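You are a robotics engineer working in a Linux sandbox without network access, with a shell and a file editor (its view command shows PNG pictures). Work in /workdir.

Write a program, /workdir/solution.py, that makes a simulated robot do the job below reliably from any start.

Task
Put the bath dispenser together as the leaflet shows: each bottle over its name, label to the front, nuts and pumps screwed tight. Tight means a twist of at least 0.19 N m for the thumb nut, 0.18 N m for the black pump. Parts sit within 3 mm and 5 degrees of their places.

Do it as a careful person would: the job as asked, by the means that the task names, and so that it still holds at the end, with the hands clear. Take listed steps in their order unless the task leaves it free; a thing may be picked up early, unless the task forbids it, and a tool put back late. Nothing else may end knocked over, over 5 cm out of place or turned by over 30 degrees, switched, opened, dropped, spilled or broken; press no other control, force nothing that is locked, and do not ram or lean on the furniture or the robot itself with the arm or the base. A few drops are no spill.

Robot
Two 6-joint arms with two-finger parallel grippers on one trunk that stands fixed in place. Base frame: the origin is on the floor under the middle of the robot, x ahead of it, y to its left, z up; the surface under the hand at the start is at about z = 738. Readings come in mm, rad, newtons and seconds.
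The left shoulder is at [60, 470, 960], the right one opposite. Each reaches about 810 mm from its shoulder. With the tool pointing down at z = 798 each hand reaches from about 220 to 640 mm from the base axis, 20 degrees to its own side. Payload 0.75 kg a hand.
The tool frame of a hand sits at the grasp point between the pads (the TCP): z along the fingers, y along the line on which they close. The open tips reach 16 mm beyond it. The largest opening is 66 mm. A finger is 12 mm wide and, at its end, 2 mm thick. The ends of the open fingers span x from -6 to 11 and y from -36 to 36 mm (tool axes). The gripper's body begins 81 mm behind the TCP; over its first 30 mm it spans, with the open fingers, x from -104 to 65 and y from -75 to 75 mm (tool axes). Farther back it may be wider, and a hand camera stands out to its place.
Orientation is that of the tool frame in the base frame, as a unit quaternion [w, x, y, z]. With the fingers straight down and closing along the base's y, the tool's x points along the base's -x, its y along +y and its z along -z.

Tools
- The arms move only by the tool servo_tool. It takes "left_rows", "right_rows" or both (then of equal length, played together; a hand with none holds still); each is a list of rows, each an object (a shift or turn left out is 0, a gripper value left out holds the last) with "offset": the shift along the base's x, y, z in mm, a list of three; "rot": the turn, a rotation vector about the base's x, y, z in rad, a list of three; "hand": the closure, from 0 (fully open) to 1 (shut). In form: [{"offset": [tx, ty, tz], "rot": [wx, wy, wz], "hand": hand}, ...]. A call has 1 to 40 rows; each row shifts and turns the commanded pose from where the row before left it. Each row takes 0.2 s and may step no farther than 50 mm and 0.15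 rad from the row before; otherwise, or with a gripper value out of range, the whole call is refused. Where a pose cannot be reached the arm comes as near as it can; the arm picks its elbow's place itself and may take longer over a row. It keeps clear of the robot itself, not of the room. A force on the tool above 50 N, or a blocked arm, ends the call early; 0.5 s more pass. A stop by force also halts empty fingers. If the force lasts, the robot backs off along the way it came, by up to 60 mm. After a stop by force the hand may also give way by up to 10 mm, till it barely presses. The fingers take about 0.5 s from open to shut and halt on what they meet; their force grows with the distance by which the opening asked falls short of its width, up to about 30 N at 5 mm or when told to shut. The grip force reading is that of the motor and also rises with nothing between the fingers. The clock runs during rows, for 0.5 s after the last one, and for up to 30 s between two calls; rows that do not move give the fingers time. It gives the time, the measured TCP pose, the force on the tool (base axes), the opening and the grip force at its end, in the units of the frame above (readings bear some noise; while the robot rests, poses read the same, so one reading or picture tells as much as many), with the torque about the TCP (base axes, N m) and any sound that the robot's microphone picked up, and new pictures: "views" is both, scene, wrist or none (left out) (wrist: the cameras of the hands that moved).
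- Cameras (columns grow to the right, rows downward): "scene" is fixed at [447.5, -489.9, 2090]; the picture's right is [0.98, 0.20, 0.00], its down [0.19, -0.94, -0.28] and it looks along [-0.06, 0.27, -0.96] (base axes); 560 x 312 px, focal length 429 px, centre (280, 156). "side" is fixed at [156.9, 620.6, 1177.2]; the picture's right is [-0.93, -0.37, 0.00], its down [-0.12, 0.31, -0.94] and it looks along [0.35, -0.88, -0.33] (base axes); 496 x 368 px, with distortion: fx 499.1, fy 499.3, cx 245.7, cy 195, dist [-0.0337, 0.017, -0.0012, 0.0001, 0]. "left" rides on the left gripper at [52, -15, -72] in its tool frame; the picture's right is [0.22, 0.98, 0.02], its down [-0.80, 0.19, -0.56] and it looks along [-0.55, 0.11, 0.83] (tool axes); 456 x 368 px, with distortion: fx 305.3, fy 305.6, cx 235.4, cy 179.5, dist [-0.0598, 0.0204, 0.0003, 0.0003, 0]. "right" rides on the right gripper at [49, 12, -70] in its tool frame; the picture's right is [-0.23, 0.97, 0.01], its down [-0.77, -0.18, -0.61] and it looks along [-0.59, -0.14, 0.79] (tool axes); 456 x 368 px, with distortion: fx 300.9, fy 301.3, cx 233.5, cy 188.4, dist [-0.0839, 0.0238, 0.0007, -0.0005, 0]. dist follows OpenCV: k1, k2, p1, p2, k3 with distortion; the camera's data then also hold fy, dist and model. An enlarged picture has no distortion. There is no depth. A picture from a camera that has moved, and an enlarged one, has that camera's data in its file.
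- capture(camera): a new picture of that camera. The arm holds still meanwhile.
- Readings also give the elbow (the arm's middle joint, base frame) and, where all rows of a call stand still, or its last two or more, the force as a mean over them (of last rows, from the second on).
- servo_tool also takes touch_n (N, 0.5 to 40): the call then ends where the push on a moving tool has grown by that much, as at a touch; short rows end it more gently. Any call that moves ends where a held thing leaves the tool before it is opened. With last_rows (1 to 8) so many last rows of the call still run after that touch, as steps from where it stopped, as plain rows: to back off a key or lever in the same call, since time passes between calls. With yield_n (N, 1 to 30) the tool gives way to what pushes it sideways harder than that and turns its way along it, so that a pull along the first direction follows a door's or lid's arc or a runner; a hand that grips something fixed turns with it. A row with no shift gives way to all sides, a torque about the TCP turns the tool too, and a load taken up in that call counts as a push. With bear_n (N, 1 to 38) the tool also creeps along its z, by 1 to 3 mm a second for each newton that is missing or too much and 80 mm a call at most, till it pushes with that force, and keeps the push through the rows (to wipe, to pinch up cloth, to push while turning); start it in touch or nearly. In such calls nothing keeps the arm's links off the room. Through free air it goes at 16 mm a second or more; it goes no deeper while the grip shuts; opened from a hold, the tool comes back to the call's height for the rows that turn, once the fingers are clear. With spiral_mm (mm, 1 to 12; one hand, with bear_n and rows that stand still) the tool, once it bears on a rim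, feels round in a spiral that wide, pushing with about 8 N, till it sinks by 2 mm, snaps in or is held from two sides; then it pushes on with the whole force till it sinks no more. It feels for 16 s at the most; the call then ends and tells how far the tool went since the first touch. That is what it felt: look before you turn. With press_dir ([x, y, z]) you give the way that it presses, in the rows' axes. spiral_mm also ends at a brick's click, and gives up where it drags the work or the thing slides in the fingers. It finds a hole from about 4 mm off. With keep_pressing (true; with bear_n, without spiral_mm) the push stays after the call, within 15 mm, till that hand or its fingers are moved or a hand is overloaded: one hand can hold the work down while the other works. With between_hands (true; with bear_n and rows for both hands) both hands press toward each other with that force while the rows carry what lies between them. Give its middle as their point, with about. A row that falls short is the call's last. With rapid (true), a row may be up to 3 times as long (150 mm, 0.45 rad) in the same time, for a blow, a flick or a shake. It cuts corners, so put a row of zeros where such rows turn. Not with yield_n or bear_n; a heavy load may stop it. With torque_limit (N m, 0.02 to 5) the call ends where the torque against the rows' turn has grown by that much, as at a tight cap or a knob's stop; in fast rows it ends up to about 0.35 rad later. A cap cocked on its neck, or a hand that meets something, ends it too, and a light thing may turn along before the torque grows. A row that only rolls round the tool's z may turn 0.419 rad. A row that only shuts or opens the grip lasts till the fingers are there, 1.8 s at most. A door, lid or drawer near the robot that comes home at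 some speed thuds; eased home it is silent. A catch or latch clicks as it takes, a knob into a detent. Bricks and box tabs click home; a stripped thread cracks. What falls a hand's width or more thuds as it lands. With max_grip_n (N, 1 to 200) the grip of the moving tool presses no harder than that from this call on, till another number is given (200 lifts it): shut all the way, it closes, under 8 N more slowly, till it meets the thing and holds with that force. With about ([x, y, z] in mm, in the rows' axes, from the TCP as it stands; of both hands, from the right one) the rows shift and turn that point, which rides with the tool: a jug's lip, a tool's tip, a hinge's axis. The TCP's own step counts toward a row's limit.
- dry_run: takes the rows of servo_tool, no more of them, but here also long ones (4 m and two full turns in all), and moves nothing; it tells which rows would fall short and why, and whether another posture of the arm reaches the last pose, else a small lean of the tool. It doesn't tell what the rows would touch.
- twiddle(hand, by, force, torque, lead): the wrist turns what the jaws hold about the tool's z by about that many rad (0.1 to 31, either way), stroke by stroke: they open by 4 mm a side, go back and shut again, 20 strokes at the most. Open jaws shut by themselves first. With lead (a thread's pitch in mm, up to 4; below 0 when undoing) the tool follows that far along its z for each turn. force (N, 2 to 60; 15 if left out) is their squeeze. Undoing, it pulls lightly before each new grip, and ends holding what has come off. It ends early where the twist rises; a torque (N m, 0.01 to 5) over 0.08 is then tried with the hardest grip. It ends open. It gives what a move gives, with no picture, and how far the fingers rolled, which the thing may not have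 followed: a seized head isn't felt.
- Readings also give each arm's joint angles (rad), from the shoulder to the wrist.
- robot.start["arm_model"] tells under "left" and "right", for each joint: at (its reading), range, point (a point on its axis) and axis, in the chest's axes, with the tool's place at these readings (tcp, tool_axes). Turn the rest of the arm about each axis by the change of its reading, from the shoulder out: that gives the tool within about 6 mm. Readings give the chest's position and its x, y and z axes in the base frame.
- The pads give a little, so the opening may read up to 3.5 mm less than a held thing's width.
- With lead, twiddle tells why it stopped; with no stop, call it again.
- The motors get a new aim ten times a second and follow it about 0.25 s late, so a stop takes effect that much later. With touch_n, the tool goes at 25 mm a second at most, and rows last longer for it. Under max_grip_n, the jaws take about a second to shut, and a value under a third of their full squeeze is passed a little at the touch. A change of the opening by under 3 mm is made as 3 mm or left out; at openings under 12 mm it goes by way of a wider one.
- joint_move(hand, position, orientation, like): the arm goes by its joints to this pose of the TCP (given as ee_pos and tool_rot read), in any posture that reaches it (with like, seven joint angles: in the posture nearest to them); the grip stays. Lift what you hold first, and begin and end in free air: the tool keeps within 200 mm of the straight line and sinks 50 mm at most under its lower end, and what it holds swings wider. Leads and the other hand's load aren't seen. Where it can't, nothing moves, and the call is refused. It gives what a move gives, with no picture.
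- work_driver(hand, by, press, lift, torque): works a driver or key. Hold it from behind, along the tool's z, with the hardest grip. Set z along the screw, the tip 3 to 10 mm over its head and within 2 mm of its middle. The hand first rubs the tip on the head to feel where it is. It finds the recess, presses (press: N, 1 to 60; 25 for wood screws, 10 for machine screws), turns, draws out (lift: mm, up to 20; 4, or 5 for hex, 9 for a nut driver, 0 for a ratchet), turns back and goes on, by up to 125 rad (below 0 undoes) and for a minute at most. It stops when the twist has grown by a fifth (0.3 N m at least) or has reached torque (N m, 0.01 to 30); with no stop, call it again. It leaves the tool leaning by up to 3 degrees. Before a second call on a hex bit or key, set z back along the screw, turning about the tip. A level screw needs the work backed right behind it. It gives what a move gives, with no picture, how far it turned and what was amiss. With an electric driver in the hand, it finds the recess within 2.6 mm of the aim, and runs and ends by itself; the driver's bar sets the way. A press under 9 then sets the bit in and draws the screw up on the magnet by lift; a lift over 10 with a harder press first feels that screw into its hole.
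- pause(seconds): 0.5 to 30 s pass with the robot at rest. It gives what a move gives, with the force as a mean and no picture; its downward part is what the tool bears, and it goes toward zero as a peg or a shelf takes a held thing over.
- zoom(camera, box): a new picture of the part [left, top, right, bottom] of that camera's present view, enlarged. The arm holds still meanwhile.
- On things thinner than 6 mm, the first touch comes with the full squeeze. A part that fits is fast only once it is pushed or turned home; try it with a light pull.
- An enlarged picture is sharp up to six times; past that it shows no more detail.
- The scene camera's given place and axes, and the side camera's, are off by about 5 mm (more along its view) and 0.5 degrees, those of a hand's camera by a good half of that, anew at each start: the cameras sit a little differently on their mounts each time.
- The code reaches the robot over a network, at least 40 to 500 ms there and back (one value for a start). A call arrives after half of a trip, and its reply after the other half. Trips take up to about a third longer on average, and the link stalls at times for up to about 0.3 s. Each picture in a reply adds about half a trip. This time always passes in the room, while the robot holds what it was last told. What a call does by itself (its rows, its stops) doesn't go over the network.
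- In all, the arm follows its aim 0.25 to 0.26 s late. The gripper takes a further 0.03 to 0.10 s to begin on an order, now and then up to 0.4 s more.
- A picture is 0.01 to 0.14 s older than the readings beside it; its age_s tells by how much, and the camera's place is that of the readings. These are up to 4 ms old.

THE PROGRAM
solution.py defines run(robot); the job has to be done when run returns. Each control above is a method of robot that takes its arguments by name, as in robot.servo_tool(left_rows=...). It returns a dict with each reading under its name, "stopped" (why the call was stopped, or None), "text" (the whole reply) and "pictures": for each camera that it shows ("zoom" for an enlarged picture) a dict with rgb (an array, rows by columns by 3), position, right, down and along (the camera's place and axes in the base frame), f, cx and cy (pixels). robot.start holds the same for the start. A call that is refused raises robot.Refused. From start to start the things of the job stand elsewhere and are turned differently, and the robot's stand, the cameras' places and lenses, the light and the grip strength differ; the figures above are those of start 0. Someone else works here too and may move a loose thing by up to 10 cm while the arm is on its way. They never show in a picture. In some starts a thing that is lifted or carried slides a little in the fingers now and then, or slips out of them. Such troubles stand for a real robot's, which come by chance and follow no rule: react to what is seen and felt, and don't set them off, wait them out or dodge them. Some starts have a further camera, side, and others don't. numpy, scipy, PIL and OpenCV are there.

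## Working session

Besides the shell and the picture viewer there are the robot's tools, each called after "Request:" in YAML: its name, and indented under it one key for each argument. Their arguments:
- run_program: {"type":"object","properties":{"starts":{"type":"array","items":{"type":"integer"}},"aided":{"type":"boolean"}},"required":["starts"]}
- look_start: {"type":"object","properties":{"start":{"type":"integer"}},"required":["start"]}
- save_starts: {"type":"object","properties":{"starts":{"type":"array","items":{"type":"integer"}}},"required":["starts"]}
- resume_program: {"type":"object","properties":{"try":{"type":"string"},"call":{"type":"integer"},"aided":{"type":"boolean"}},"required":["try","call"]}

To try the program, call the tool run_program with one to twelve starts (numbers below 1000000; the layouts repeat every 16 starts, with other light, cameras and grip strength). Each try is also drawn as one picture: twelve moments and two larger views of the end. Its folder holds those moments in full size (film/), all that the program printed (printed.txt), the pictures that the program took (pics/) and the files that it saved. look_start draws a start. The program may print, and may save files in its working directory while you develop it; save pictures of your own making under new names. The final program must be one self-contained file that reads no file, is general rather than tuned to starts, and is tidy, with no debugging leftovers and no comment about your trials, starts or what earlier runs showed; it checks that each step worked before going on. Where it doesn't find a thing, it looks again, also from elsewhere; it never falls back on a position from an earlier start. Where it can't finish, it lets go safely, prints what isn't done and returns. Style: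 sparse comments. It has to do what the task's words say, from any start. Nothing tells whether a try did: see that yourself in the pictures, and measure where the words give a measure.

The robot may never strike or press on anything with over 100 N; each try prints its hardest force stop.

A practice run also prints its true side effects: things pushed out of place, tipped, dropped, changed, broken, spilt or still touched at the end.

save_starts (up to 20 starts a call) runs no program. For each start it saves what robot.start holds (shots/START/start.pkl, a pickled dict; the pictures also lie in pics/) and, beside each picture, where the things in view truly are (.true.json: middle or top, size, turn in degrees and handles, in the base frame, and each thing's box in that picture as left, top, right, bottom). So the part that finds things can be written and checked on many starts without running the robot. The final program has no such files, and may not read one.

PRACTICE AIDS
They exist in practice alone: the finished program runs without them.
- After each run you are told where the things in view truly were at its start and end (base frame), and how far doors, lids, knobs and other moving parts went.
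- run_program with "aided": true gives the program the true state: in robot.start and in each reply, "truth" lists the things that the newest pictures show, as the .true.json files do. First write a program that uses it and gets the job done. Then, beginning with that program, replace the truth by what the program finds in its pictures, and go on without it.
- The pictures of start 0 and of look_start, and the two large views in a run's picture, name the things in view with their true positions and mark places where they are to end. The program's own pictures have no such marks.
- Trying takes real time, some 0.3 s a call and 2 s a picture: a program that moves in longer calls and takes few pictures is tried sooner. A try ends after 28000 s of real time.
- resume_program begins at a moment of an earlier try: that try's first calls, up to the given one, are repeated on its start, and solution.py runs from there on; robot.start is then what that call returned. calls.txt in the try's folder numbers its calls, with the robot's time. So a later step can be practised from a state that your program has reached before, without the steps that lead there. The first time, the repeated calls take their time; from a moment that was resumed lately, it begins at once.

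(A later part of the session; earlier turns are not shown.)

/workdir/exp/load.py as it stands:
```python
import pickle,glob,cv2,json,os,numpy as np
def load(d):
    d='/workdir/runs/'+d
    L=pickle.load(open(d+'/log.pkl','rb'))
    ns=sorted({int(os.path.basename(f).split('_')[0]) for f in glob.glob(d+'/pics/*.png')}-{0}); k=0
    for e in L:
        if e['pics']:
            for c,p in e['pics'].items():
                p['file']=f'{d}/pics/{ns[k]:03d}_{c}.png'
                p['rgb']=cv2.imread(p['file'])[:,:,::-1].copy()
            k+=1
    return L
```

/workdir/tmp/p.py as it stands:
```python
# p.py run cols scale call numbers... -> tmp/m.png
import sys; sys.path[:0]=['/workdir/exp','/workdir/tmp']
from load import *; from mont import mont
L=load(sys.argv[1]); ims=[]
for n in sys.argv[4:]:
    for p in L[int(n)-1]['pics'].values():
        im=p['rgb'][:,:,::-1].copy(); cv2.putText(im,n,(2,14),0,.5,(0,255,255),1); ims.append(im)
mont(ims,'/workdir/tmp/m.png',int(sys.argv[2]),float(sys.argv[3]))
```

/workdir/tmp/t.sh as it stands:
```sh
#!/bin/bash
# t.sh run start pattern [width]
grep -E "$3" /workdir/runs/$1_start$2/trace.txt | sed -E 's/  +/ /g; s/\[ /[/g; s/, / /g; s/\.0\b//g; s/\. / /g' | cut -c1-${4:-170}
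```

```bash
cd /workdir && for s in 8 9 12 24; do echo == $s; tmp/t.sh 020 $s 'RES' | grep -v 'no way' | cut -d' ' -f4-; done; tmp/t.sh 020 28 candidate; python3 tmp/p.py 020_start28 4 0.6 $(seq 81 88)
```

```text
== 8
h 30 w 56.7 [-0.1 -0.4 1.2 0.6 -0 -0.6] [0 -0.2 1 0.3 -0.2 -0.6] 2.6 [0.15 0.06 0.06]
h 35 w 57.2 [-0.4 1.2 -0.2 0.8 0.2 0.5] [-0.3 1.3 -0.6 0.7 0.4 0.7] 3.4 [-0.36 0.19 -0.23]
h 30 w 56.5 [-0.1 -0.3 -0.9 0.9 0 -0 ] [0.2 -0.3 -0.6 0.9 -0.1 -0 ] 3.6 [-0.34 0.23 -0.19]
h 35 w 57.1 [-0.2 -1 -0.3 1 0.1 -0.8] [-0 -0.9 -0.5 0.9 -0 -0.9] 3.4 [-0.33 0.2 -0.24]
s 36 w 45 [-0.6 -0.2 -0.7 0.2 0.1 -0 ] [-0.5 -0 -0.5 0.4 0.1 -0.1] 4.1 [-0.23 0.28 0.07]
s 80 w 45 [1.3 -0.2 0.9 -0.1 0.1 0 ] [1.3 -0.3 0.5 -0.3 0.2 0 ] 3.5 [-0.12 0.35 -0.08]
s 100 w 45 [1.1 0.5 1.2 -0.1 -0.2 0.2] [1.1 0.4 0.8 0.1 -0.1 0.1] 3.1 [-0.13 0.38 -0.09]
== 9
h 15 w 56.6 [0.9 1.4 0.8 0.9 0.3 0.2] [1.2 1.5 0.5 1.1 0.5 0.1] 3.9 [-0.32 0.43 -0.11]
s 36 w 46.4 [0.1 0.2 1.2 -0 0.1 0.2] [0.2 0.1 1.2 -0.4 0.1 0.1] 2.9 [-0.3 0.33 0.08]
s 80 w 46.4 [-0.4 -0.8 -7.9 -0.6 6.3 -0.4] [-0.4 -0.3 -10 -0.6 7.2 -0.3] 2.5 [-0.36 0.36 -0.02]
s 100 w 46.4 [-1.6 -0.2 -17.3 0 11 -0.1] [-1.3 -0.2 -19.4 -0 12 -0.1] 4.4 [0.02 0.39 -0.05]
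== 12
h 15 w 50 [0 -1.1 0.3 -1 -0.5 -0.7] [-0 -0.9 0.6 -0.5 -0.3 -0.7] 3.8 [-0.18 0.35 -0.07]
h 25 w 50.8 [-0.1 -1.1 0.4 -0.3 -0.3 -0.5] [-0.2 -0.9 0.9 -0.4 -0.5 -0.7] 4 [-0.2 0.32 -0.17]
h 30 w 51.7 [-0.2 -1.6 0.2 -0.3 -0.1 -0.8] [-0.4 -1.6 0.1 -0.1 -0.1 -1 ] 4.6 [-0.26 0.25 -0.22]
h 35 w 51.9 [-0.3 -0.6 0.6 0 -0.2 -0.3] [-0.6 -0.6 0.1 0.1 -0.2 -0.4] 3.8 [-0.22 0.24 -0.24]
h 30 w 51.4 [-0.2 0.2 0.9 -0.9 -0.1 -0.1] [-0.3 0.3 1 -1 -0.2 -0.1] 3.5 [-0.25 0.27 -0.17]
h 35 w 52.3 [-0.3 -1.9 0 -1.2 0.3 -1.2] [-0.6 -1.7 0.1 -1.2 0.3 -1.4] 3.7 [-0.28 0.19 -0.2 ]
s 36 w 40.3 [-0.1 0.1 0.5 0 0.1 -0 ] [0 0.1 0.7 0.1 0.3 0 ] 3.4 [-0.23 0.27 0.07]
s 80 w 40.5 [-0.4 0.4 -1.2 0.3 0.3 0.4] [-0.4 0.4 -1.3 0.4 0.3 0.4] 3.9 [-0.28 0.26 0.07]
s 100 w 40.3 [0.6 -0.5 0.5 -0.2 -0.4 -0.3] [0.7 -0.4 0.5 -0 -0.2 -0.2] 2.9 [-0.3 0.28 0.04]
== 24
h 30 w 56.6 [-0 1.2 0.5 0.3 -0.1 0.4] [0.2 1 0.1 0.3 0.1 0.4] 2.2 [-0.33 0.24 -0.24]
h 35 w 57.1 [-0.3 -0.2 -0.1 0.5 0.2 -0.8] [-0.4 -0.7 0 0.5 0.2 -0.9] 2.3 [-0.19 0.16 -0.13]
h 30 w 56.6 [-0.1 0.9 1.2 0.6 -0.2 0.2] [0.1 0.5 0.7 0.5 -0.2 0.1] 2.2 [-0.32 0.25 -0.18]
h 35 w 56.8 [-0.1 -1 -0.6 0.5 -0 -0.7] [-0.1 -0.5 -0.4 0.3 -0.1 -0.7] 3.3 [-0.35 0.17 -0.2 ]
s 36 the plate slipped out of the fingers
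s 80 the plate is not where it was
s 100 the plate is not where it was
88 106 candidate stand 0.72 [758.8 -157.51 744.65]
88 106 candidate stand 0.7 [758.09 -137.33 744.65]
88 106 candidate stand 0.63 [712.02 -187.14 744.64]
88 106 candidate stand 0.62 [710.27 -130.92 744.64]
88 106 candidate stand 0.58 [755.02 -180.76 744.65]
88 106 candidate stand 0.48 [584.93 28.82 744.65]
```

View /workdir/tmp/m.png

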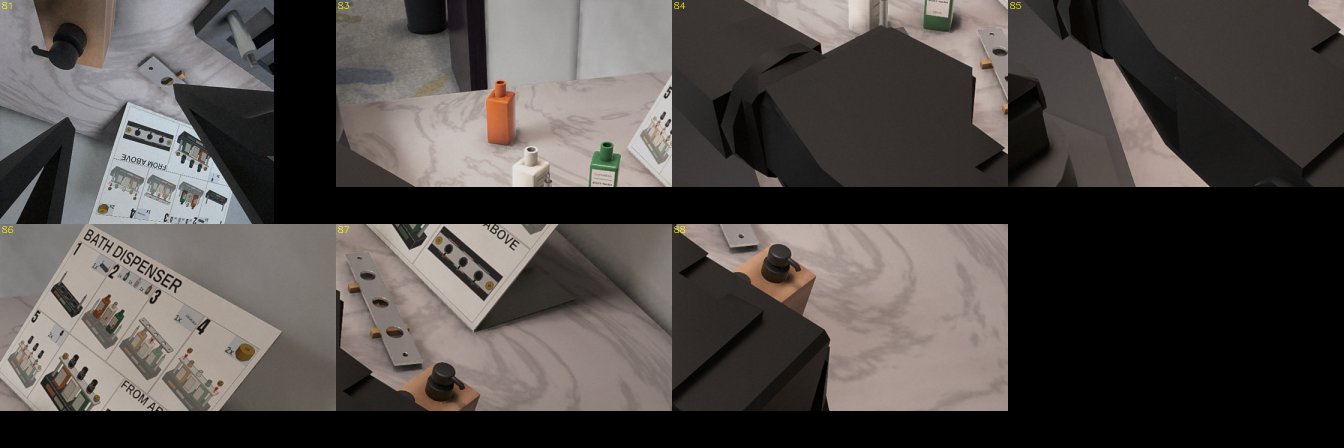

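```bash
cd /workdir && wc -l src/* && cat build.py dev.sh && cat src/a_geom.py src/b_camera.py src/c_shapes.py
```

```text
  155 src/a_geom.py
  224 src/b_camera.py
  145 src/c_shapes.py
   62 src/d_vision.py
  167 src/e_find.py
  222 src/f_arm.py
  278 src/g_plan.py
   72 src/h_cell.py
  210 src/i_hand.py
  157 src/j_job.py
 1692 total
"""usage: build.py [dev files...]; with none, the final program is built."""
import sys,glob,re
final=len(sys.argv)==1
parts=[open(f).read() for f in sorted(glob.glob('/workdir/src/*.py'))]
s='\n\n'.join(p.rstrip('\n')+'\n' for p in parts)
if final:
    s=''.join(l for l in s.splitlines(True) if not l.rstrip().endswith('#D'))
else:
    s+='\n\n'+open('/workdir/exp/dev.py').read()
    open('/workdir/exp/sol.py','w').write(s)
    for f in sys.argv[1:]:
        if f!='-': s+='\n\n'+open(f).read()
open('/workdir/solution.py','w').write(s)
compile(s,'solution.py','exec')
#!/bin/bash
cd /workdir && python3 build.py exp/main.py "$@" exp/devrun.py
"""Assembles the bath dispenser: bottles, locking plate, thumb nuts, pumps.

Lengths are in mm and angles in rad; poses are 4x4 matrices in the base frame.
"""
import collections
import itertools

import cv2
import numpy as np
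from scipy.spatial.transform import Rotation

X, Y, Z = np.eye(3)
PI = np.pi


class Failed(Exception):
    """A step did not work."""


# ---------------------------------------------------------------- geometry

def norm(v):
    return np.linalg.norm(v, axis=-1)


def unit(v):
    return v / np.maximum(norm(v), 1e-9)[..., None]


def wrap(angle, period=2 * PI):
    return (angle + period / 2) % period - period / 2


def heading(v):
    return np.arctan2(v[1], v[0])


def level(angle):
    return np.stack([np.cos(angle), np.sin(angle), np.zeros_like(angle)], -1)


def rot(vector):
    return cv2.Rodrigues(np.asarray(vector, float))[0]


def rotvec(R):
    return Rotation.from_matrix(R[:3, :3]).as_rotvec()


def pose(p=(0, 0, 0), R=np.eye(3)):
    T = np.eye(4)
    T[:3, :3], T[:3, 3] = R, p
    return T


def inv(T):
    return pose(-T[:3, :3].T @ T[:3, 3], T[:3, :3].T)


def apply(T, points):
    return np.asarray(points, float) @ T[:3, :3].T + T[:3, 3]


def shifted(T, by):
    return pose(T[:3, 3] + by, T[:3, :3])


def turned(T, vector, about):
    R = rot(vector)
    return pose(about - R @ about, R) @ T


def aligning(a, b):
    """Rotation vector that takes direction a to direction b."""
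    axis = np.cross(a, b)
    return unit(axis) * np.arctan2(norm(axis), a @ b)


def yaw_of(T):
    return heading(T[:3, 0])


def tilt_of(T):
    return np.arccos(np.clip(T[2, 2], -1, 1))


def tool_axes(yaw, lean=0.0, side=0.0):
    """Fingers down, then leaned so that they point along yaw; side leans them across it."""
    return rot(Z * yaw) @ rot(-Y * lean) @ rot(X * side) @ np.diag([-1.0, 1, -1])


# ---------------------------------------------------------------- kinematics

UPPER_ARM = np.array([59.55, 0, 300])
FOREARM, HAND = 300.0, 199.8
BEND = np.arctan2(UPPER_ARM[0], UPPER_ARM[2])
FLANGE = np.array([[0, 0, 1], [0, 1, 0], [-1, 0, 0.0]])
Q_MIN = np.array([-2.0, -1.2, 0.42, -2.0, 0.2, -2.98])
Q_MAX = np.array([2.0, 1.17, 2.75, 2.0, 2.12, 2.98])


def chain(q):
    """Tool pose, elbow and wrist relative to the shoulder."""
    waist = rot(Z * q[0])
    elbow = waist @ rot(Y * q[1]) @ UPPER_ARM
    R = waist @ rot(Y * (q[1] + q[2] - PI / 2))
    wrist = elbow + R[:, 0] * FOREARM
    R = R @ rot(X * q[3]) @ rot(Y * q[4]) @ rot(X * q[5])
    return pose(wrist + R[:, 0] * HAND, R @ FLANGE), elbow, wrist


def unchain(T):
    """Joint angles for a tool pose relative to the shoulder; too far gives a straight arm."""
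    wrist = T[:3, 3] - T[:3, 2] * HAND
    upper = norm(UPPER_ARM)
    fold = np.arccos(np.clip((wrist @ wrist - upper ** 2 - FOREARM ** 2) / (2 * upper * FOREARM), -1, 1))
    lift = (np.arctan2(norm(wrist[:2]), wrist[2]) - BEND
            - np.arctan2(FOREARM * np.sin(fold), upper + FOREARM * np.cos(fold)))
    M = (rot(Z * heading(wrist)) @ rot(Y * (lift + fold + BEND - PI / 2))).T @ T[:3, :3] @ FLANGE.T
    return np.array([heading(wrist), lift, fold + BEND, np.arctan2(M[1, 0], -M[2, 0]),
                     np.arccos(np.clip(M[0, 0], -1, 1)), np.arctan2(M[0, 1], M[0, 2])])


def within_limits(q, margin=0.0):
    return bool(np.all(q > Q_MIN + margin) and np.all(q < Q_MAX - margin))


class Kinematics:
    """Maps motor readings to true poses. The errors: joint zeros, base tilt and shift, sag, camera mount."""
    SPREAD = np.r_[0.03, 0.01, 0.015, 0.05, 0.03, 0.03, 0.008, 0.008, 1.5, 1.5, 1.5, 0.003, 0.003,
                   3, 3, 3, 0.005, 0.005, 0.005]
    LENS = np.array([50.0, 0, -70])

    def __init__(self, shoulder, errors=np.zeros(19)):
        e = errors * self.SPREAD
        self.shoulder, self.errors, self.zeros, self.sag = shoulder, errors, e[:6], e[11:13]
        self.base = turned(pose(shoulder + e[8:11]), np.r_[e[6:8], 0], shoulder - 127 * Z)
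        self.mount = turned(pose(e[13:16]), e[16:19], self.LENS)

    def bent(self, q):
        pitch = q[1] + q[2] + q[4] * np.cos(q[3])
        return self.zeros + [0, self.sag[0] * np.sin(q[1] + BEND), 0, 0, self.sag[1] * np.sin(pitch), 0]

    def tool(self, q):
        return self.base @ chain(q + self.bent(q))[0]

    def joints(self, T):
        q = unchain(inv(self.base) @ T)
        return q - self.bent(q - self.zeros)

    def as_read(self, q):
        return shifted(chain(q)[0], self.shoulder)

    def camera(self, q, given):
        return self.tool(q) @ self.mount @ inv(self.as_read(q)) @ given
# ---------------------------------------------------------------- pictures

def blur(image, sigma):
    return cv2.GaussianBlur(image, (0, 0), sigma)


def sample(image, uv):
    uv = uv.astype(np.float32)
    return cv2.remap(image, uv[..., 0], uv[..., 1], cv2.INTER_LINEAR)


class View:
    """An undistorted picture; T is the best known pose of its camera."""

    def __init__(self, data, arm=None):
        u, _, vt = np.linalg.svd(np.array([data['right'], data['down'], data['along']]).T)
        self.given = self.T = pose(data['position'], u @ vt)
        self.rgb, self.f = np.asarray(data['rgb']), data['f']
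        self.centre = np.array([data['cx'], data['cy']]) - 0.5
        self.valid = np.pad(np.ones(np.array(self.rgb.shape[:2]) - 4, np.uint8), 2)
        self.name, self.q = (arm.name, arm.q) if arm else ('scene', None)

    @property
    def eye(self):
        return self.T[:3, 3]

    def depth(self, points):
        return (points - self.eye) @ self.T[:3, 2]

    def pixels(self, points):
        c = (points - self.eye) @ self.T[:3, :3]
        return self.centre + self.f * c[..., :2] / np.maximum(c[..., 2:], 1.0)

    def shows(self, points):
        uv = self.pixels(np.asarray(points, float)).reshape(1, -1, 2)
        return sample(self.valid, uv)[0] > 0

    def cover(self, points):
        cv2.fillConvexPoly(self.valid, cv2.convexHull(self.pixels(points).round().astype(np.int32)), 0)

    def cover_balls(self, balls):
        for (u, v), r in zip(self.pixels(balls[:, :3]), (balls[:, 3] + 8) * self.f / self.depth(balls[:, :3])):
            cv2.circle(self.valid, (int(u), int(v)), int(r), 0, -1)

    def box_around(self, points, margin):
        size = np.array(self.valid.shape[::-1], float)
        uv, pad = self.pixels(points), margin * self.f / np.maximum(self.depth(points), 60)[:, None]
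        low, high = np.clip((uv - pad).min(0), 0, size), np.clip((uv + pad).max(0), 0, size)
        part = size * np.clip(((high - low) / size).max(), 1 / 6, 1)
        corner = np.clip((low + high - part) / 2, 0, size - part)
        return np.r_[corner, np.minimum(corner + part, size)]

    def smooth(self, sigma, window=np.s_[:]):
        return blur(16 * np.sqrt(self.rgb[window].astype(np.float32) + 8), max(sigma, 0.7))

    def smooth_at(self, uv, sigma):
        last = np.array(self.valid.shape[::-1]) - 1
        (u, v), (U, V) = np.clip([uv.min((0, 1)) - 3 * sigma - 3, uv.max((0, 1)) + 3 * sigma + 3], 0, last).astype(int)
        return sample(self.smooth(sigma, np.s_[v:V + 1, u:U + 1]), uv - (u, v))

    def colours(self, points):
        return sample(self.rgb, self.pixels(points)[None])[0].astype(float)

    def flattened(self, image, corner, shape, z, step=1.0):
        """The image as seen on the level plane z (rows along y), and where it is valid."""
        K = np.array([[self.f, 0, self.centre[0]], [0, self.f, self.centre[1]], [0, 0, 1]])
        H = K @ self.T[:3, :3].T @ np.c_[X * step, Y * step, np.r_[corner, z] - self.eye]
        flat, valid = [cv2.warpPerspective(a, H, tuple(shape), flags=cv2.INTER_LINEAR | cv2.WARP_INVERSE_MAP)
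                       for a in (image, self.valid.astype(np.float32))]
        ahead = H[2, 0] * np.arange(shape[0]) + H[2, 1] * np.arange(shape[1])[:, None] + H[2, 2] > 0
        return flat, (valid > 0.99) & ahead


def stitched(tiles):
    """One large view from enlarged pictures of the same camera."""
    f = tiles[0].f
    spans = np.array([(c - t.centre) * f / t.f for t in tiles for c in (0, np.array(t.valid.shape[::-1]))])
    centre, size = -spans.min(0), tuple(np.ptp(spans, axis=0).astype(int))
    total, count = np.zeros(size[::-1] + (3,), np.float32), np.zeros(size[::-1], np.float32)
    for t in tiles:
        M = np.c_[np.eye(2) * f / t.f, centre - t.centre * f / t.f]
        inside = cv2.warpAffine(t.valid.astype(np.float32), M, size) > 0.99
        total += cv2.warpAffine(t.rgb, M, size, flags=cv2.INTER_CUBIC) * inside[..., None]
        count += inside
    whole = tiles[0]
    whole.rgb = (total / np.maximum(count, 1)[..., None]).round().astype(np.uint8)
    whole.centre, whole.valid = centre, (count > 0).astype(np.uint8)
    return whole


# ---------------------------------------------------------------- calibration on the veins of the table top

AREA_CORNER, AREA_SIZE = np.array([170, -680]), np.array([740, 1300])


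def veins(view, corner, shape, z):
    grey = view.rgb.astype(np.float32).mean(2)
    flat, valid = view.flattened(grey, corner, shape, z)
    if valid.any():
        valid &= blur(flat, 1) > 0.45 * np.percentile(flat[valid], 70)
    valid = cv2.erode(valid.astype(np.uint8), np.ones((5, 5))).astype(np.float32)
    flat = np.log(flat + 8) * valid
    fine, coarse = [blur(flat, s) / (blur(valid, s) + 1e-6) for s in (1, 4)]
    band = (fine - coarse) * valid
    return band / np.sqrt(blur(band * band, 4) + 1e-4), valid


def match_patches(image, chart, usable, half, reach, step):
    """Rows of (place in the image, place in the chart)."""
    cover = cv2.boxFilter(usable, -1, (2 * half + 1,) * 2)
    rim, pairs = half + reach, []
    for y in range(rim, image.shape[0] - rim - 1, step):
        for x in range(rim, image.shape[1] - rim - 1, step):
            if cover[y, x] < 0.8:
                continue
            score = cv2.matchTemplate(chart[y - rim:y + rim + 1, x - rim:x + rim + 1],
                                      image[y - half:y + half + 1, x - half:x + half + 1], cv2.TM_CCORR_NORMED)
            _, best, _, (i, j) = cv2.minMaxLoc(score)
            if best < 0.4 or not (0 < i < 2 * reach and 0 < j < 2 * reach):
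                continue
            s = score[j - 1:j + 2, i - 1:i + 2]
            mixed = (s[0, 2] + s[2, 0] - s[0, 0] - s[2, 2]) / 4
            curve = np.array([[2 * best - s[1, 0] - s[1, 2], mixed], [mixed, 2 * best - s[0, 1] - s[2, 1]]])
            if np.linalg.det(curve) > 1e-6:
                d = np.linalg.solve(curve, [(s[1, 2] - s[1, 0]) / 2, (s[2, 1] - s[0, 1]) / 2])
                if np.abs(d).max() < 1.2:
                    pairs.append([x, y, x + i - reach + d[0], y + j - reach + d[1]])
    return np.array(pairs).reshape(-1, 4)


class Calibration:
    """Fits the arms' errors, the scene camera's pose and the table's height to matched veins."""
    SCENE_SPREAD = np.r_[5, 5, 7, 0.008, 0.008, 0.008, 10]
    SLACK = np.r_[0.3, 0.3, 0.3, 0.001, 0.001, 0.001]
    ROUGH_TABLE = 740.0

    def __init__(self, overview, arms):
        self.arms, self.given, self.x, self.sights = arms, overview.given, np.zeros(7), []
        self.chart, self.charted = veins(overview, AREA_CORNER, AREA_SIZE, self.ROUGH_TABLE)
        self.scene, self.table = self.unpack(self.x)

    def unpack(self, x):
        e = x * self.SCENE_SPREAD
        return pose(self.given[:3, 3] + e[:3], rot(e[3:6]) @ self.given[:3, :3]), self.ROUGH_TABLE + e[6]

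    def on_table(self, spots, x):
        scene, table = self.unpack(x)
        rays = apply(inv(self.given), spots) @ scene[:3, :3].T
        return scene[:3, 3] + rays * (table - scene[2, 3]) / rays[:, 2:]

    def add(self, view):
        """Matches a hand picture to the chart; tells whether that worked."""
        believed = view.T
        low = np.clip(view.eye[:2] - 420 - AREA_CORNER, 0, AREA_SIZE - 200).astype(int)
        high = np.minimum(low + 840, AREA_SIZE)
        window = np.s_[low[1]:high[1], low[0]:high[0]]
        sight = None
        for half, reach, step, tolerance in (20, 55, 18, 2.5), (14, 6, 14, 1.0), (12, 3, 10, 0.7):
            image, valid = veins(view, AREA_CORNER + low, high - low, self.ROUGH_TABLE)
            pairs = match_patches(image, self.chart[window], valid * self.charted[window], half, reach, step)
            sight = None
            if len(pairs) < 12:
                break
            good = cv2.findHomography(pairs[:, :2], pairs[:, 2:], cv2.RANSAC, tolerance, maxIters=20000)[1]
            pairs = pairs[good[:, 0] > 0]
            if len(pairs) < 12:
                break
            seen, spots = [np.c_[p + AREA_CORNER + low, np.full(len(p), self.ROUGH_TABLE)]
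                           for p in (pairs[:, :2], pairs[:, 2:])]
            back = inv(view.T)
            seen = apply(back, seen)
            r, t = cv2.solvePnPRefineLM(spots, seen[:, :2] / seen[:, 2:], np.eye(3), None,
                                        rotvec(back).reshape(3, 1), back[:3, 3:].copy())
            view.T = inv(pose(t[:, 0], rot(r[:, 0])))
            sight = dict(name=view.name, q=view.q, given=view.given, seen=seen, spots=spots, slack=np.zeros(6))
        near = norm(view.eye - believed[:3, 3]) < 70 and norm(rotvec(inv(view.T) @ believed)) < 0.25
        view.T = believed
        if sight is None or len(sight['spots']) < 60 or not near:
            return False
        self.sights.append(sight)
        return True

    def linearise(self, sight, variants, robust):
        """Weighted misfit of one picture and its slopes by the shared and by its own unknowns."""
        cameras = [k.camera(sight['q'], sight['given']) for k in variants]
        moves = np.array([inv(cameras[0]) @ c for c in cameras[1:]])
        by_arm = np.c_[moves[:, :3, 3], Rotation.from_matrix(moves[:, :3, :3]).as_rotvec()].T / 1e-3
        seen = sight['seen']

        def misfit(x, move):
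            c = apply(inv(cameras[0] @ pose(move[:3], rot(move[3:]))), self.on_table(sight['spots'], x))
            return (c[:, :2] / c[:, 2:] * seen[:, 2:] - seen[:, :2]).ravel()

        slack = sight['slack'] * self.SLACK
        r = misfit(self.x, slack)
        by_scene = np.array([misfit(self.x + e, slack) - r for e in np.eye(7) * 1e-3]).T / 1e-3
        by_move = np.array([misfit(self.x, slack + e) - r for e in np.eye(6) * 1e-5]).T / 1e-5
        w = (1 / np.sqrt(0.36 + 2.25 * robust * r * r))[:, None]
        return r * w[:, 0], np.c_[by_scene, by_move @ by_arm] * w, by_move * self.SLACK * w

    def solve(self, rounds=6):
        n = len(Kinematics.SPREAD)
        index = {name: np.r_[:7, 7 + i * n:7 + (i + 1) * n] for i, name in enumerate(self.arms)}
        x = np.concatenate([self.x] + [arm.kin.errors for arm in self.arms.values()])
        for left in range(rounds, 0, -1):
            variants = {name: [Kinematics(arm.kin.shoulder, arm.kin.errors + e) for e in np.eye(n + 1, n, -1) * 1e-3]
                        for name, arm in self.arms.items()}
            H, b, own = np.eye(len(x)), -x, []
            for sight in self.sights:
                i = index[sight['name']]
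                r, shared, mine = self.linearise(sight, variants[sight['name']], left < 4)
                C = np.linalg.inv(mine.T @ mine + np.eye(6) / max(1, sight['slack'] @ sight['slack'] / 9))
                B, g = shared.T @ mine, -mine.T @ r - sight['slack'] / max(1, sight['slack'] @ sight['slack'] / 9)
                H[np.ix_(i, i)] += shared.T @ shared - B @ C @ B.T
                b[i] -= shared.T @ r + B @ C @ g
                own.append((sight, i, C, B, g))
            step = np.linalg.solve(H, b)
            x = x + step
            for sight, i, C, B, g in own:
                sight['slack'] += C @ (g - B.T @ step[i])
            self.x = x[:7]
            for name, arm in self.arms.items():
                arm.kin = Kinematics(arm.kin.shoulder, x[index[name][7:]])
        self.scene, self.table = self.unpack(self.x)
# ---------------------------------------------------------------- shapes

class Shape:
    """Upright blocks and cylinders: their edges, to be seen, and their planes, to hide and to hit things."""
    SIDES = 12

    def __init__(self, spacing=2.5):
        self.spacing = spacing
        self.lines, self.marks = np.zeros((0, 4, 3)), np.zeros((0, 2))
        self.planes = np.zeros((0, self.SIDES + 2, 4))

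    def edge(self, points, along, face, other, sharp, rounding):
        self.lines = np.r_[self.lines, np.stack(np.broadcast_arrays(points, along, face, other), 1)]
        self.marks = np.r_[self.marks, np.tile([sharp and not rounding, rounding], (len(points), 1))]

    def spaced(self, a, b):
        n = max(1, int(round(norm(b - a) / self.spacing)))
        return a + (np.arange(n)[:, None] + 0.5) / n * (b - a)

    def solid(self, at, reach, low, high):
        normals = np.r_[level(np.arange(self.SIDES) * 2 * PI / self.SIDES), [Z, -Z]]
        offsets = normals @ at + np.r_[reach(normals[:-2]), high, -low]
        self.planes = np.r_[self.planes, np.c_[normals, -offsets][None]]

    def block(self, length, width, low, high, at=(0, 0), rounding=0.0, hollow=False):
        at, half = np.r_[at, 0], np.array([length / 2, width / 2, 0])
        inner = half - rounding * (X + Y)
        for out in X, Y, -X, -Y:
            along = np.cross(Z, out)
            a, b = at + (out - along) * inner, at + (out + along) * inner
            self.edge(self.spaced(a, b) + (high - rounding) * Z, along, Z, Z if hollow else out, True, rounding)
            if not hollow:
                self.edge(self.spaced(a, b) + (low + rounding) * Z, along, -Z, out, True, rounding)
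                self.edge(b + self.spaced((low + rounding) * Z, (high - rounding) * Z), Z, out, along, True, rounding)
        if not hollow:
            self.solid(at, lambda n: np.abs(n) @ inner + 0.7 * rounding, low + 0.3 * rounding, high - 0.3 * rounding)
        return self

    def cylinder(self, radius, low, high, at=(0, 0), rounding=0.0, hollow=False):
        at, n = np.r_[at, 0], max(12, int(2 * PI * radius / self.spacing))
        out = level(np.arange(n) * 2 * PI / n)
        self.edge(at + out * (radius - rounding) + (high - rounding) * Z, np.cross(Z, out),
                  Z, Z if hollow else out, True, rounding)
        if not hollow:
            self.edge(at + out * radius + low * Z, np.cross(Z, out), -Z, out, True, 0)
            for way in Z, -Z:
                self.edge(at + self.spaced(low * Z, (high - rounding) * Z), way, 0 * Z, 0 * Z, False, radius)
            self.solid(at, lambda n: np.full(len(n), 0.965 * radius - 0.2 * rounding), low, high - 0.3 * rounding)
        return self

    def sticker(self, width, low, high, y):
        corners = np.array([[-width / 2, y, low], [width / 2, y, low], [width / 2, y, high], [-width / 2, y, high]])
        for a, b in zip(corners, np.roll(corners, 1, 0)):
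            self.edge(self.spaced(a, b), unit(b - a), -Y, -Y, True, 0)
        return self

    def outline(self, eye):
        """Points of the edges that face the eye, and their directions."""
        points, along, face, other = self.lines.transpose(1, 0, 2)
        ray = eye - points
        a, b = (face * ray).sum(1) > 0, (other * ray).sum(1) >= 0
        use = (a != b) | (a & (self.marks[:, 0] > 0))
        out = unit(np.cross(along[use], ray[use]))
        out *= np.where((out * (face + other)[use]).sum(1) < 0, -1, 1)[:, None]
        return points[use] + out * self.marks[use, 1:], along[use]

    def hides(self, points, eye, margin):
        start = self.planes[..., :3] @ points.T + self.planes[..., 3:] - margin
        slope = self.planes[..., :3] @ (eye - points).T + 1e-9
        t = -start / slope
        return (np.where(slope < 0, t, 0).max(1) < np.where(slope > 0, t, 1).min(1)).any(0)

    def distance(self, points):
        return (self.planes[..., :3] @ points.T + self.planes[..., 3:]).max(1).min(0)


# Proportions of the parts, which all share one scale. Fronts face local -y; a pump's spout points along local x.
PITCH, STUD_X = 72.0, 122.3
SLAB_TOP, FLOOR, POST_TOP, STUD_TOP = 40.0, 14.8, 121.0, 136.0
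BODY_TOP, NECK_TOP = 105.3, 133.3
REST_TOP = 12.0
NUT_SET, PUMP_SET, PUMP_HOME = 131.5, 122.7, 117.3
PLATE_THICK, NUT_TOP, BLOCK_TOP, COLLAR_TOP, PUMP_TOP, TUBE = 5.0, 16.0, 105.0, 19.0, 41.5, 88.5
LABEL_LINES = (85, 1.6, 0.45), (75, 0.8, 0.5), (65, 1.8, 1.0), (42.5, 1.3, 0.3)  # height, size, darkness


def make_shapes():
    stand, plate = Shape().block(280, 90, 0, SLAB_TOP), Shape().block(276.5, 44, 0, PLATE_THICK)
    for x in -PITCH, 0, PITCH:
        stand.block(52.4, 52.4, FLOOR, SLAB_TOP, (x, 0), hollow=True)
        plate.cylinder(13.5, 0, PLATE_THICK, (x, 0), hollow=True)
    for x in -STUD_X, STUD_X:
        stand.cylinder(7, SLAB_TOP, POST_TOP, (x, 0)).cylinder(2.9, POST_TOP, STUD_TOP, (x, 0), rounding=0.8)
        plate.cylinder(4, 0, PLATE_THICK, (x, 0), hollow=True)
    return dict(
        stand=stand, plate=plate, block=Shape().block(230, 70, 0, BLOCK_TOP),
        bottle=Shape(2).block(50, 50, -0.5, BODY_TOP, rounding=6).cylinder(11.6, BODY_TOP, NECK_TOP)
        .cylinder(7.4, 0, NECK_TOP, hollow=True).sticker(40.4, 35.5, 96.5, -25.3),
        nut=Shape(1.2).cylinder(12.7, 4.5, NUT_TOP).cylinder(7, 0, 4.5).cylinder(3.3, 0, NUT_TOP, hollow=True),
        pump=Shape(1.5).cylinder(16.1, 0, COLLAR_TOP, rounding=2.6).cylinder(13.4, 27.3, PUMP_TOP, rounding=3)
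        .block(22, 7, 31, 38, (21, 0), rounding=3.4).cylinder(2.5, -TUBE, 0),
        spout=Shape().block(16, 7, 28, 40, (25, 0)))


SHAPES = make_shapes()
WEIGHTS = dict(bottle=5.1, plate=2.65)  # N, at the most


class Thing:
    def __init__(self, kind, T, scale=1.0):
        self.kind, self.shape, self.T, self.scale = kind, SHAPES[kind], T, scale
        self.weight, self.signs = WEIGHTS.get(kind, 0) * scale ** 3, np.zeros(4)

    def at(self, T):
        return Thing(self.kind, T, self.scale)

    @property
    def place(self):
        return self.T[:3, 3]

    def local(self, points):
        return (points - self.place) @ self.T[:3, :3] / self.scale

    def point(self, local):
        return apply(self.T, np.asarray(local, float) * self.scale)

    def outline(self, eye):
        points, along = self.shape.outline(self.local(eye))
        return self.point(points), along @ self.T[:3, :3].T

    def hides(self, points, eye, margin=-0.3):
        return self.shape.hides(self.local(points), self.local(eye), margin)

    def distance(self, points):
        return self.shape.distance(self.local(points)) * self.scale

    def surface(self):
        lines, rounding = self.shape.lines[::3], self.shape.marks[::3, 1:]
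        return self.point(lines[:, 0] + unit(lines[:, 2] + lines[:, 3]) * rounding)

    def core(self):
        """Points on and in the thing, leaving out a pump's tube."""
        points = self.surface()
        points = points[self.local(points)[:, 2] > -1]
        return np.r_[points, (points + points.mean(0)) / 2]
```

```bash
cd /workdir && cat src/d_vision.py src/e_find.py
```

```text
# ---------------------------------------------------------------- fitting shapes to pictures

STANDING = np.array([8, 8, 0.15, 0.0005, 0.0005, 0.15, 0])
IN_HAND = np.array([1.5, 0.3, 1.0, 0.01, 0.05, 0.005, 0])
RISING, GROWING = np.eye(7)[2] * 3, np.eye(7)[6] * 0.02


def seen_edges(view, thing, others):
    points, along = thing.outline(view.eye)
    keep = view.shows(points)
    for other in [thing] + others:
        if keep.any():
            keep[keep] = ~other.hides(points[keep], view.eye, -0.3 if other is thing else 0.8)
    return points[keep], along[keep]


def find_edges(view, points, along, reach):
    """For each point: the direction across its edge, how far off the seen edge lies, and a weight."""
    across = unit(np.cross(along, points - view.eye))
    pixel = np.median(view.depth(points)) / view.f
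    reach = max(reach, 1.2 * pixel)
    step = max(reach / 8, 0.5 * pixel)
    n = int(2 * reach / step) + 3
    offsets = np.arange(-n, n + 1) * step
    grid = (points[:, None, None] + along[:, None, None] * np.linspace(-1.2, 1.2, 5)[:, None, None]
            + across[:, None, None] * offsets[:, None])
    profile = view.smooth_at(view.pixels(grid).reshape(len(points), -1, 2), 0.6 * step / pixel).reshape(grid.shape).mean(1)
    slope = norm(profile[:, 2:] - profile[:, :-2])
    left, middle, right = slope[:, :-2], slope[:, 1:-1], slope[:, 2:]
    worth = np.sqrt(middle) * (middle > left) * (middle >= right) * np.exp(-0.5 * (offsets[2:-2] / reach) ** 2)
    pick = np.arange(len(points)), worth.argmax(1)
    fraction = (right - left)[pick] / np.maximum(2 * (2 * middle - left - right)[pick], 1e-6)
    strength = middle[pick] * (worth[pick] > 0)
    grain = 4 * np.percentile(slope, 30) + 0.5
    return across, offsets[2:-2][pick[1]] + step * np.clip(fraction, -1, 1), strength ** 2 / (strength ** 2 + grain ** 2)


def fit(thing, views, others, spread, pivot=None, reaches=(3, 3, 2, 1.4, 1, 0.6, 0.4)):
    """Moves a thing onto its edges in the views; spread tells how freely it shifts, turns and grows
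    in the pivot's frame. Returns the share of the edge points that were found, and their number."""
    pivot = pose(thing.place) if pivot is None else pivot
    held, scale, total = inv(pivot) @ thing.T, thing.scale, np.zeros(7)
    prior = np.diag(1 / np.maximum(spread, 1e-6) ** 2)
    for reach in reaches:
        rows = []
        for view in views:
            points, along = seen_edges(view, thing, others)
            if len(points) > 5:
                across, off, weight = find_edges(view, points, along, reach)
                slopes = np.c_[across @ pivot[:3, :3], np.cross(points - pivot[:3, 3], across) @ pivot[:3, :3],
                               ((points - thing.place) * across).sum(1)]
                rows.append((slopes, off, weight))
        if not rows:
            return 0.0, 0
        slopes, off, weight = map(np.concatenate, zip(*rows))
        step = np.zeros(7)
        for _ in range(4):
            w = weight / (1 + (2 * (off - slopes @ step) / reach) ** 2) / max(reach, 0.6) ** 2
            step = np.linalg.solve(slopes.T @ (slopes * w[:, None]) + prior, slopes.T @ (w * off) - prior @ total)
        total += step
        thing.T, thing.scale = pivot @ pose(total[:3], rot(total[3:6])) @ held, scale * (1 + total[6])
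    return float(np.mean(weight * (np.abs(off - slopes @ step) < 0.7))), len(off)
# ---------------------------------------------------------------- finding things in the overview

class Finder:
    """Slides the outline of a thing, as seen from above, over the edges of the overview."""
    CELL, DIRECTIONS, RIM = 2, 12, 84
    CORNER, CELLS = np.array([220, -590]), np.array([270, 560])

    def __init__(self, view):
        self.view, self.channels, self.maps = view, cv2.split(view.smooth(0.7)), {}

    def edges(self, z):
        if z not in self.maps:
            size, doubled = self.CELLS + 2 * self.RIM, 0
            for channel in self.channels:
                flat, valid = self.view.flattened(channel, self.CORNER - self.RIM * self.CELL, size * self.CELL, z)
                gx, gy = cv2.Sobel(flat, -1, 1, 0, scale=1 / 8), cv2.Sobel(flat, -1, 0, 1, scale=1 / 8)
                doubled += np.dstack([gx * gx - gy * gy, 2 * gx * gy])
            doubled *= (cv2.erode(valid.astype(np.uint8), np.ones((7, 7))) / (norm(doubled) + 25))[..., None]
            doubled = (blur(doubled, 1.3) - 0.7 * blur(doubled, 5))[::self.CELL, ::self.CELL]
            self.maps[z] = [(doubled @ (100 * level(2 * PI * i / self.DIRECTIONS)[:2])).round().astype(np.int8)
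                            for i in range(self.DIRECTIONS)]
        return self.maps[z]

    def scores(self, thing):
        eye = thing.place + 3000 * Z
        points, along = thing.outline(eye)
        use = np.flatnonzero(~thing.hides(points, eye) & (np.abs(along[:, 2]) < 0.5))
        use = use[::len(use) // 110 + 1]
        cells = (points[use, :2] / self.CELL).round().astype(int) + self.RIM
        ways = ((heading(along[use].T) / PI + 0.5) * self.DIRECTIONS).round().astype(int) % self.DIRECTIONS
        total = np.zeros(self.CELLS[::-1], np.int16)
        for (i, j), way, z in zip(cells, ways, 4 * (points[use, 2] / 4).round()):
            total += self.edges(z)[way][j:j + self.CELLS[1], i:i + self.CELLS[0]]
        return total / np.float32(100 * len(use))

    def search(self, variants, count, allowed=None):
        """The best places for any of the variants (things at x = y = 0), as pairs of score and thing."""
        best, which = np.full(self.CELLS[::-1], -1, np.float32), np.zeros(self.CELLS[::-1], int)
        for n, variant in enumerate(variants):
            scores = self.scores(variant)
            which[scores > best] = n
            best = np.maximum(best, scores)
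        self.maps.clear()
        peaks = np.argwhere(best == cv2.dilate(best, np.ones((11, 11))))
        found = []
        for j, i in sorted(peaks, key=lambda peak: -best[tuple(peak)]):
            variant = variants[which[j, i]]
            thing = variant.at(shifted(variant.T, np.r_[self.CORNER + self.CELL * np.array([i, j]), 0]))
            if allowed is None or allowed(thing):
                found.append((float(best[j, i]), thing))
            if len(found) == count:
                break
        return found


YAWS = dict(stand=(180, 1.5), plate=(180, 1.5), block=(180, 2), bottle=(90, 6), nut=(1, 1), pump=(360, 8))


def standing(kind, z, scale):
    return [Thing(kind, pose(Z * z, rot(Z * yaw)), scale) for yaw in np.radians(np.arange(0, *YAWS[kind]))]


def nearest_views(thing, views, count=5):
    points = thing.surface()
    return sorted(views, key=lambda view: -view.shows(points).mean() / norm(view.eye - thing.place))[:count]


def overlaps(thing, others):
    return any(np.mean(a.distance(b.core()) < (1 if a.kind == 'plate' else -4)) > 0.06
               for other in others for a, b in ((thing, other), (other, thing)))


def candidates(finder, variants, count, others, views, spread, allowed=lambda thing: True):
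    """Things fitted to the overview, each with a rating, the best first."""
    rated = []
    for score, thing in finder.search(variants, count, lambda t: allowed(t) and not overlaps(t, others)):
        shares = [fit(thing, [finder.view], others, spread, reaches=(3, 2, 1.4, 1))[0]]
        if views:
            shares.append(fit(thing.at(thing.T), nearest_views(thing, views), others, spread / 10, reaches=(2, 1.4, 1))[0])
        rated.append((score + 2 * np.mean(shares), thing))
    return sorted(rated, key=lambda pair: -pair[0])


def find_all(overview, views, table):
    """The stand, the pump block and all parts."""
    finder, things = Finder(overview), []

    def take(count, variants, spread=STANDING, **options):
        wanted = len(things) + count
        for rating, thing in candidates(finder, variants, count + 5, things, views, spread, **options):
            trace('candidate', thing.kind, rating, thing.place)  #D
            if len(things) < wanted and rating > 0.85 and not overlaps(thing, things):
                things.append(thing)
        if len(things) < wanted:
            raise Failed(f'a {variants[0].kind} was not found')

    take(1, sum([standing('stand', table, k) for k in np.arange(0.88, 1.13, 0.03)], []), STANDING + GROWING)
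    stand = things[0]
    fit(stand, [overview] + nearest_views(stand, views, 10), [], STANDING + GROWING, reaches=(2, 1.4, 1, 1))
    k = stand.scale
    take(3, standing('bottle', table, k))
    take(1, standing('plate', table + REST_TOP, k), STANDING + RISING)
    take(1, standing('block', table, k))
    block = things[-1]
    take(3, standing('pump', table + BLOCK_TOP * k, k), allowed=lambda t: np.all(np.abs(block.local(t.place)[:2]) < (95, 12)))
    take(2, standing('nut', table, k))
    return things


# ---------------------------------------------------------------- reading labels and name tags

def front_patches(thing, xs, y, zs, views, others):
    """The colours of a grid on a thing's front from each view that shows it, with the view's sharpness."""
    grid = thing.point(np.stack(np.broadcast_arrays(xs, y, zs[:, None]), -1))
    points = grid[::3, ::3].reshape(-1, 3)
    for view in views:
        facing = -unit(view.eye - points.mean(0)) @ thing.T[:3, 1]
        if facing > 0.1 and view.shows(points).all() and not any(t.hides(points, view.eye, 1).any() for t in others):
            yield sample(view.rgb, view.pixels(grid)).astype(float), min(facing * view.f / view.depth(points).mean(), 1)


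def label_signs(bottle, views, others):
    """For each quarter turn: the evidence that it brings the label to the bottle's front."""
    zs, signs = np.arange(39.0, 94), np.zeros(4)
    shading = np.vander((zs - 66) / 28, 3)
    for quarter in range(4):
        face = bottle.at(bottle.T @ pose(R=rot(Z * quarter * PI / 2)))
        for patch, sharpness in front_patches(face, np.arange(-12.0, 13), -25, zs, views, others):
            profile, fits = np.log(patch.mean((1, 2)) + 5), []
            for shift in np.arange(-2, 2.1, 0.5) / max(sharpness, 0.25) ** 0.7:
                lines = sum(ink * np.exp(-0.5 * (zs - z - shift) ** 2 / (size ** 2 + 0.5 / sharpness ** 2))
                            for z, size, ink in LABEL_LINES)
                terms = np.c_[-lines, shading]
                weights = np.linalg.lstsq(terms, profile, rcond=None)[0]
                fits.append(weights[0] / (np.std(profile - terms @ weights) + 0.008))
            trace('label', quarter, sharpness, max(fits))  #D
            signs[quarter] += max(sharpness - 0.13, 0) * np.clip(max(fits) - 3, -1.5, 2)
    return signs


def hue(colours):
    logs = np.log(np.reshape(colours, (-1, 3)) + 8)
    return np.median(logs - logs.mean(1, keepdims=True), axis=0)


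def bottle_hue(bottle, view):
    rim = level(np.arange(0, 2 * PI, 0.1))
    rim = bottle.point(np.concatenate([rim / np.abs(rim).max(1, keepdims=True) * 21 + z * Z for z in (99, 102, 105)]))
    return hue(view.colours(rim))


def assign(seen, known):
    """For each seen hue the index of the known one that it is, whatever the colour cast."""
    seen, known = np.array(seen), np.array(known)
    return min(itertools.permutations(range(len(known))), key=lambda order: ((seen - known[list(order)]) ** 2).sum())


def tag_hues(stand, views, others):
    """The hues of the three name tags against the slate, or None where one was not seen."""
    hues = []
    for x in -PITCH, 0, PITCH:
        patches = front_patches(stand, x + np.arange(-24.0, 25, 2), -45, np.arange(13.0, 38), views, others)
        found = [hue(patch[:14]) - hue(patch[20:]) for patch, _ in patches]
        if not found:
            return None
        hues.append(np.median(found, axis=0))
    return hues
```

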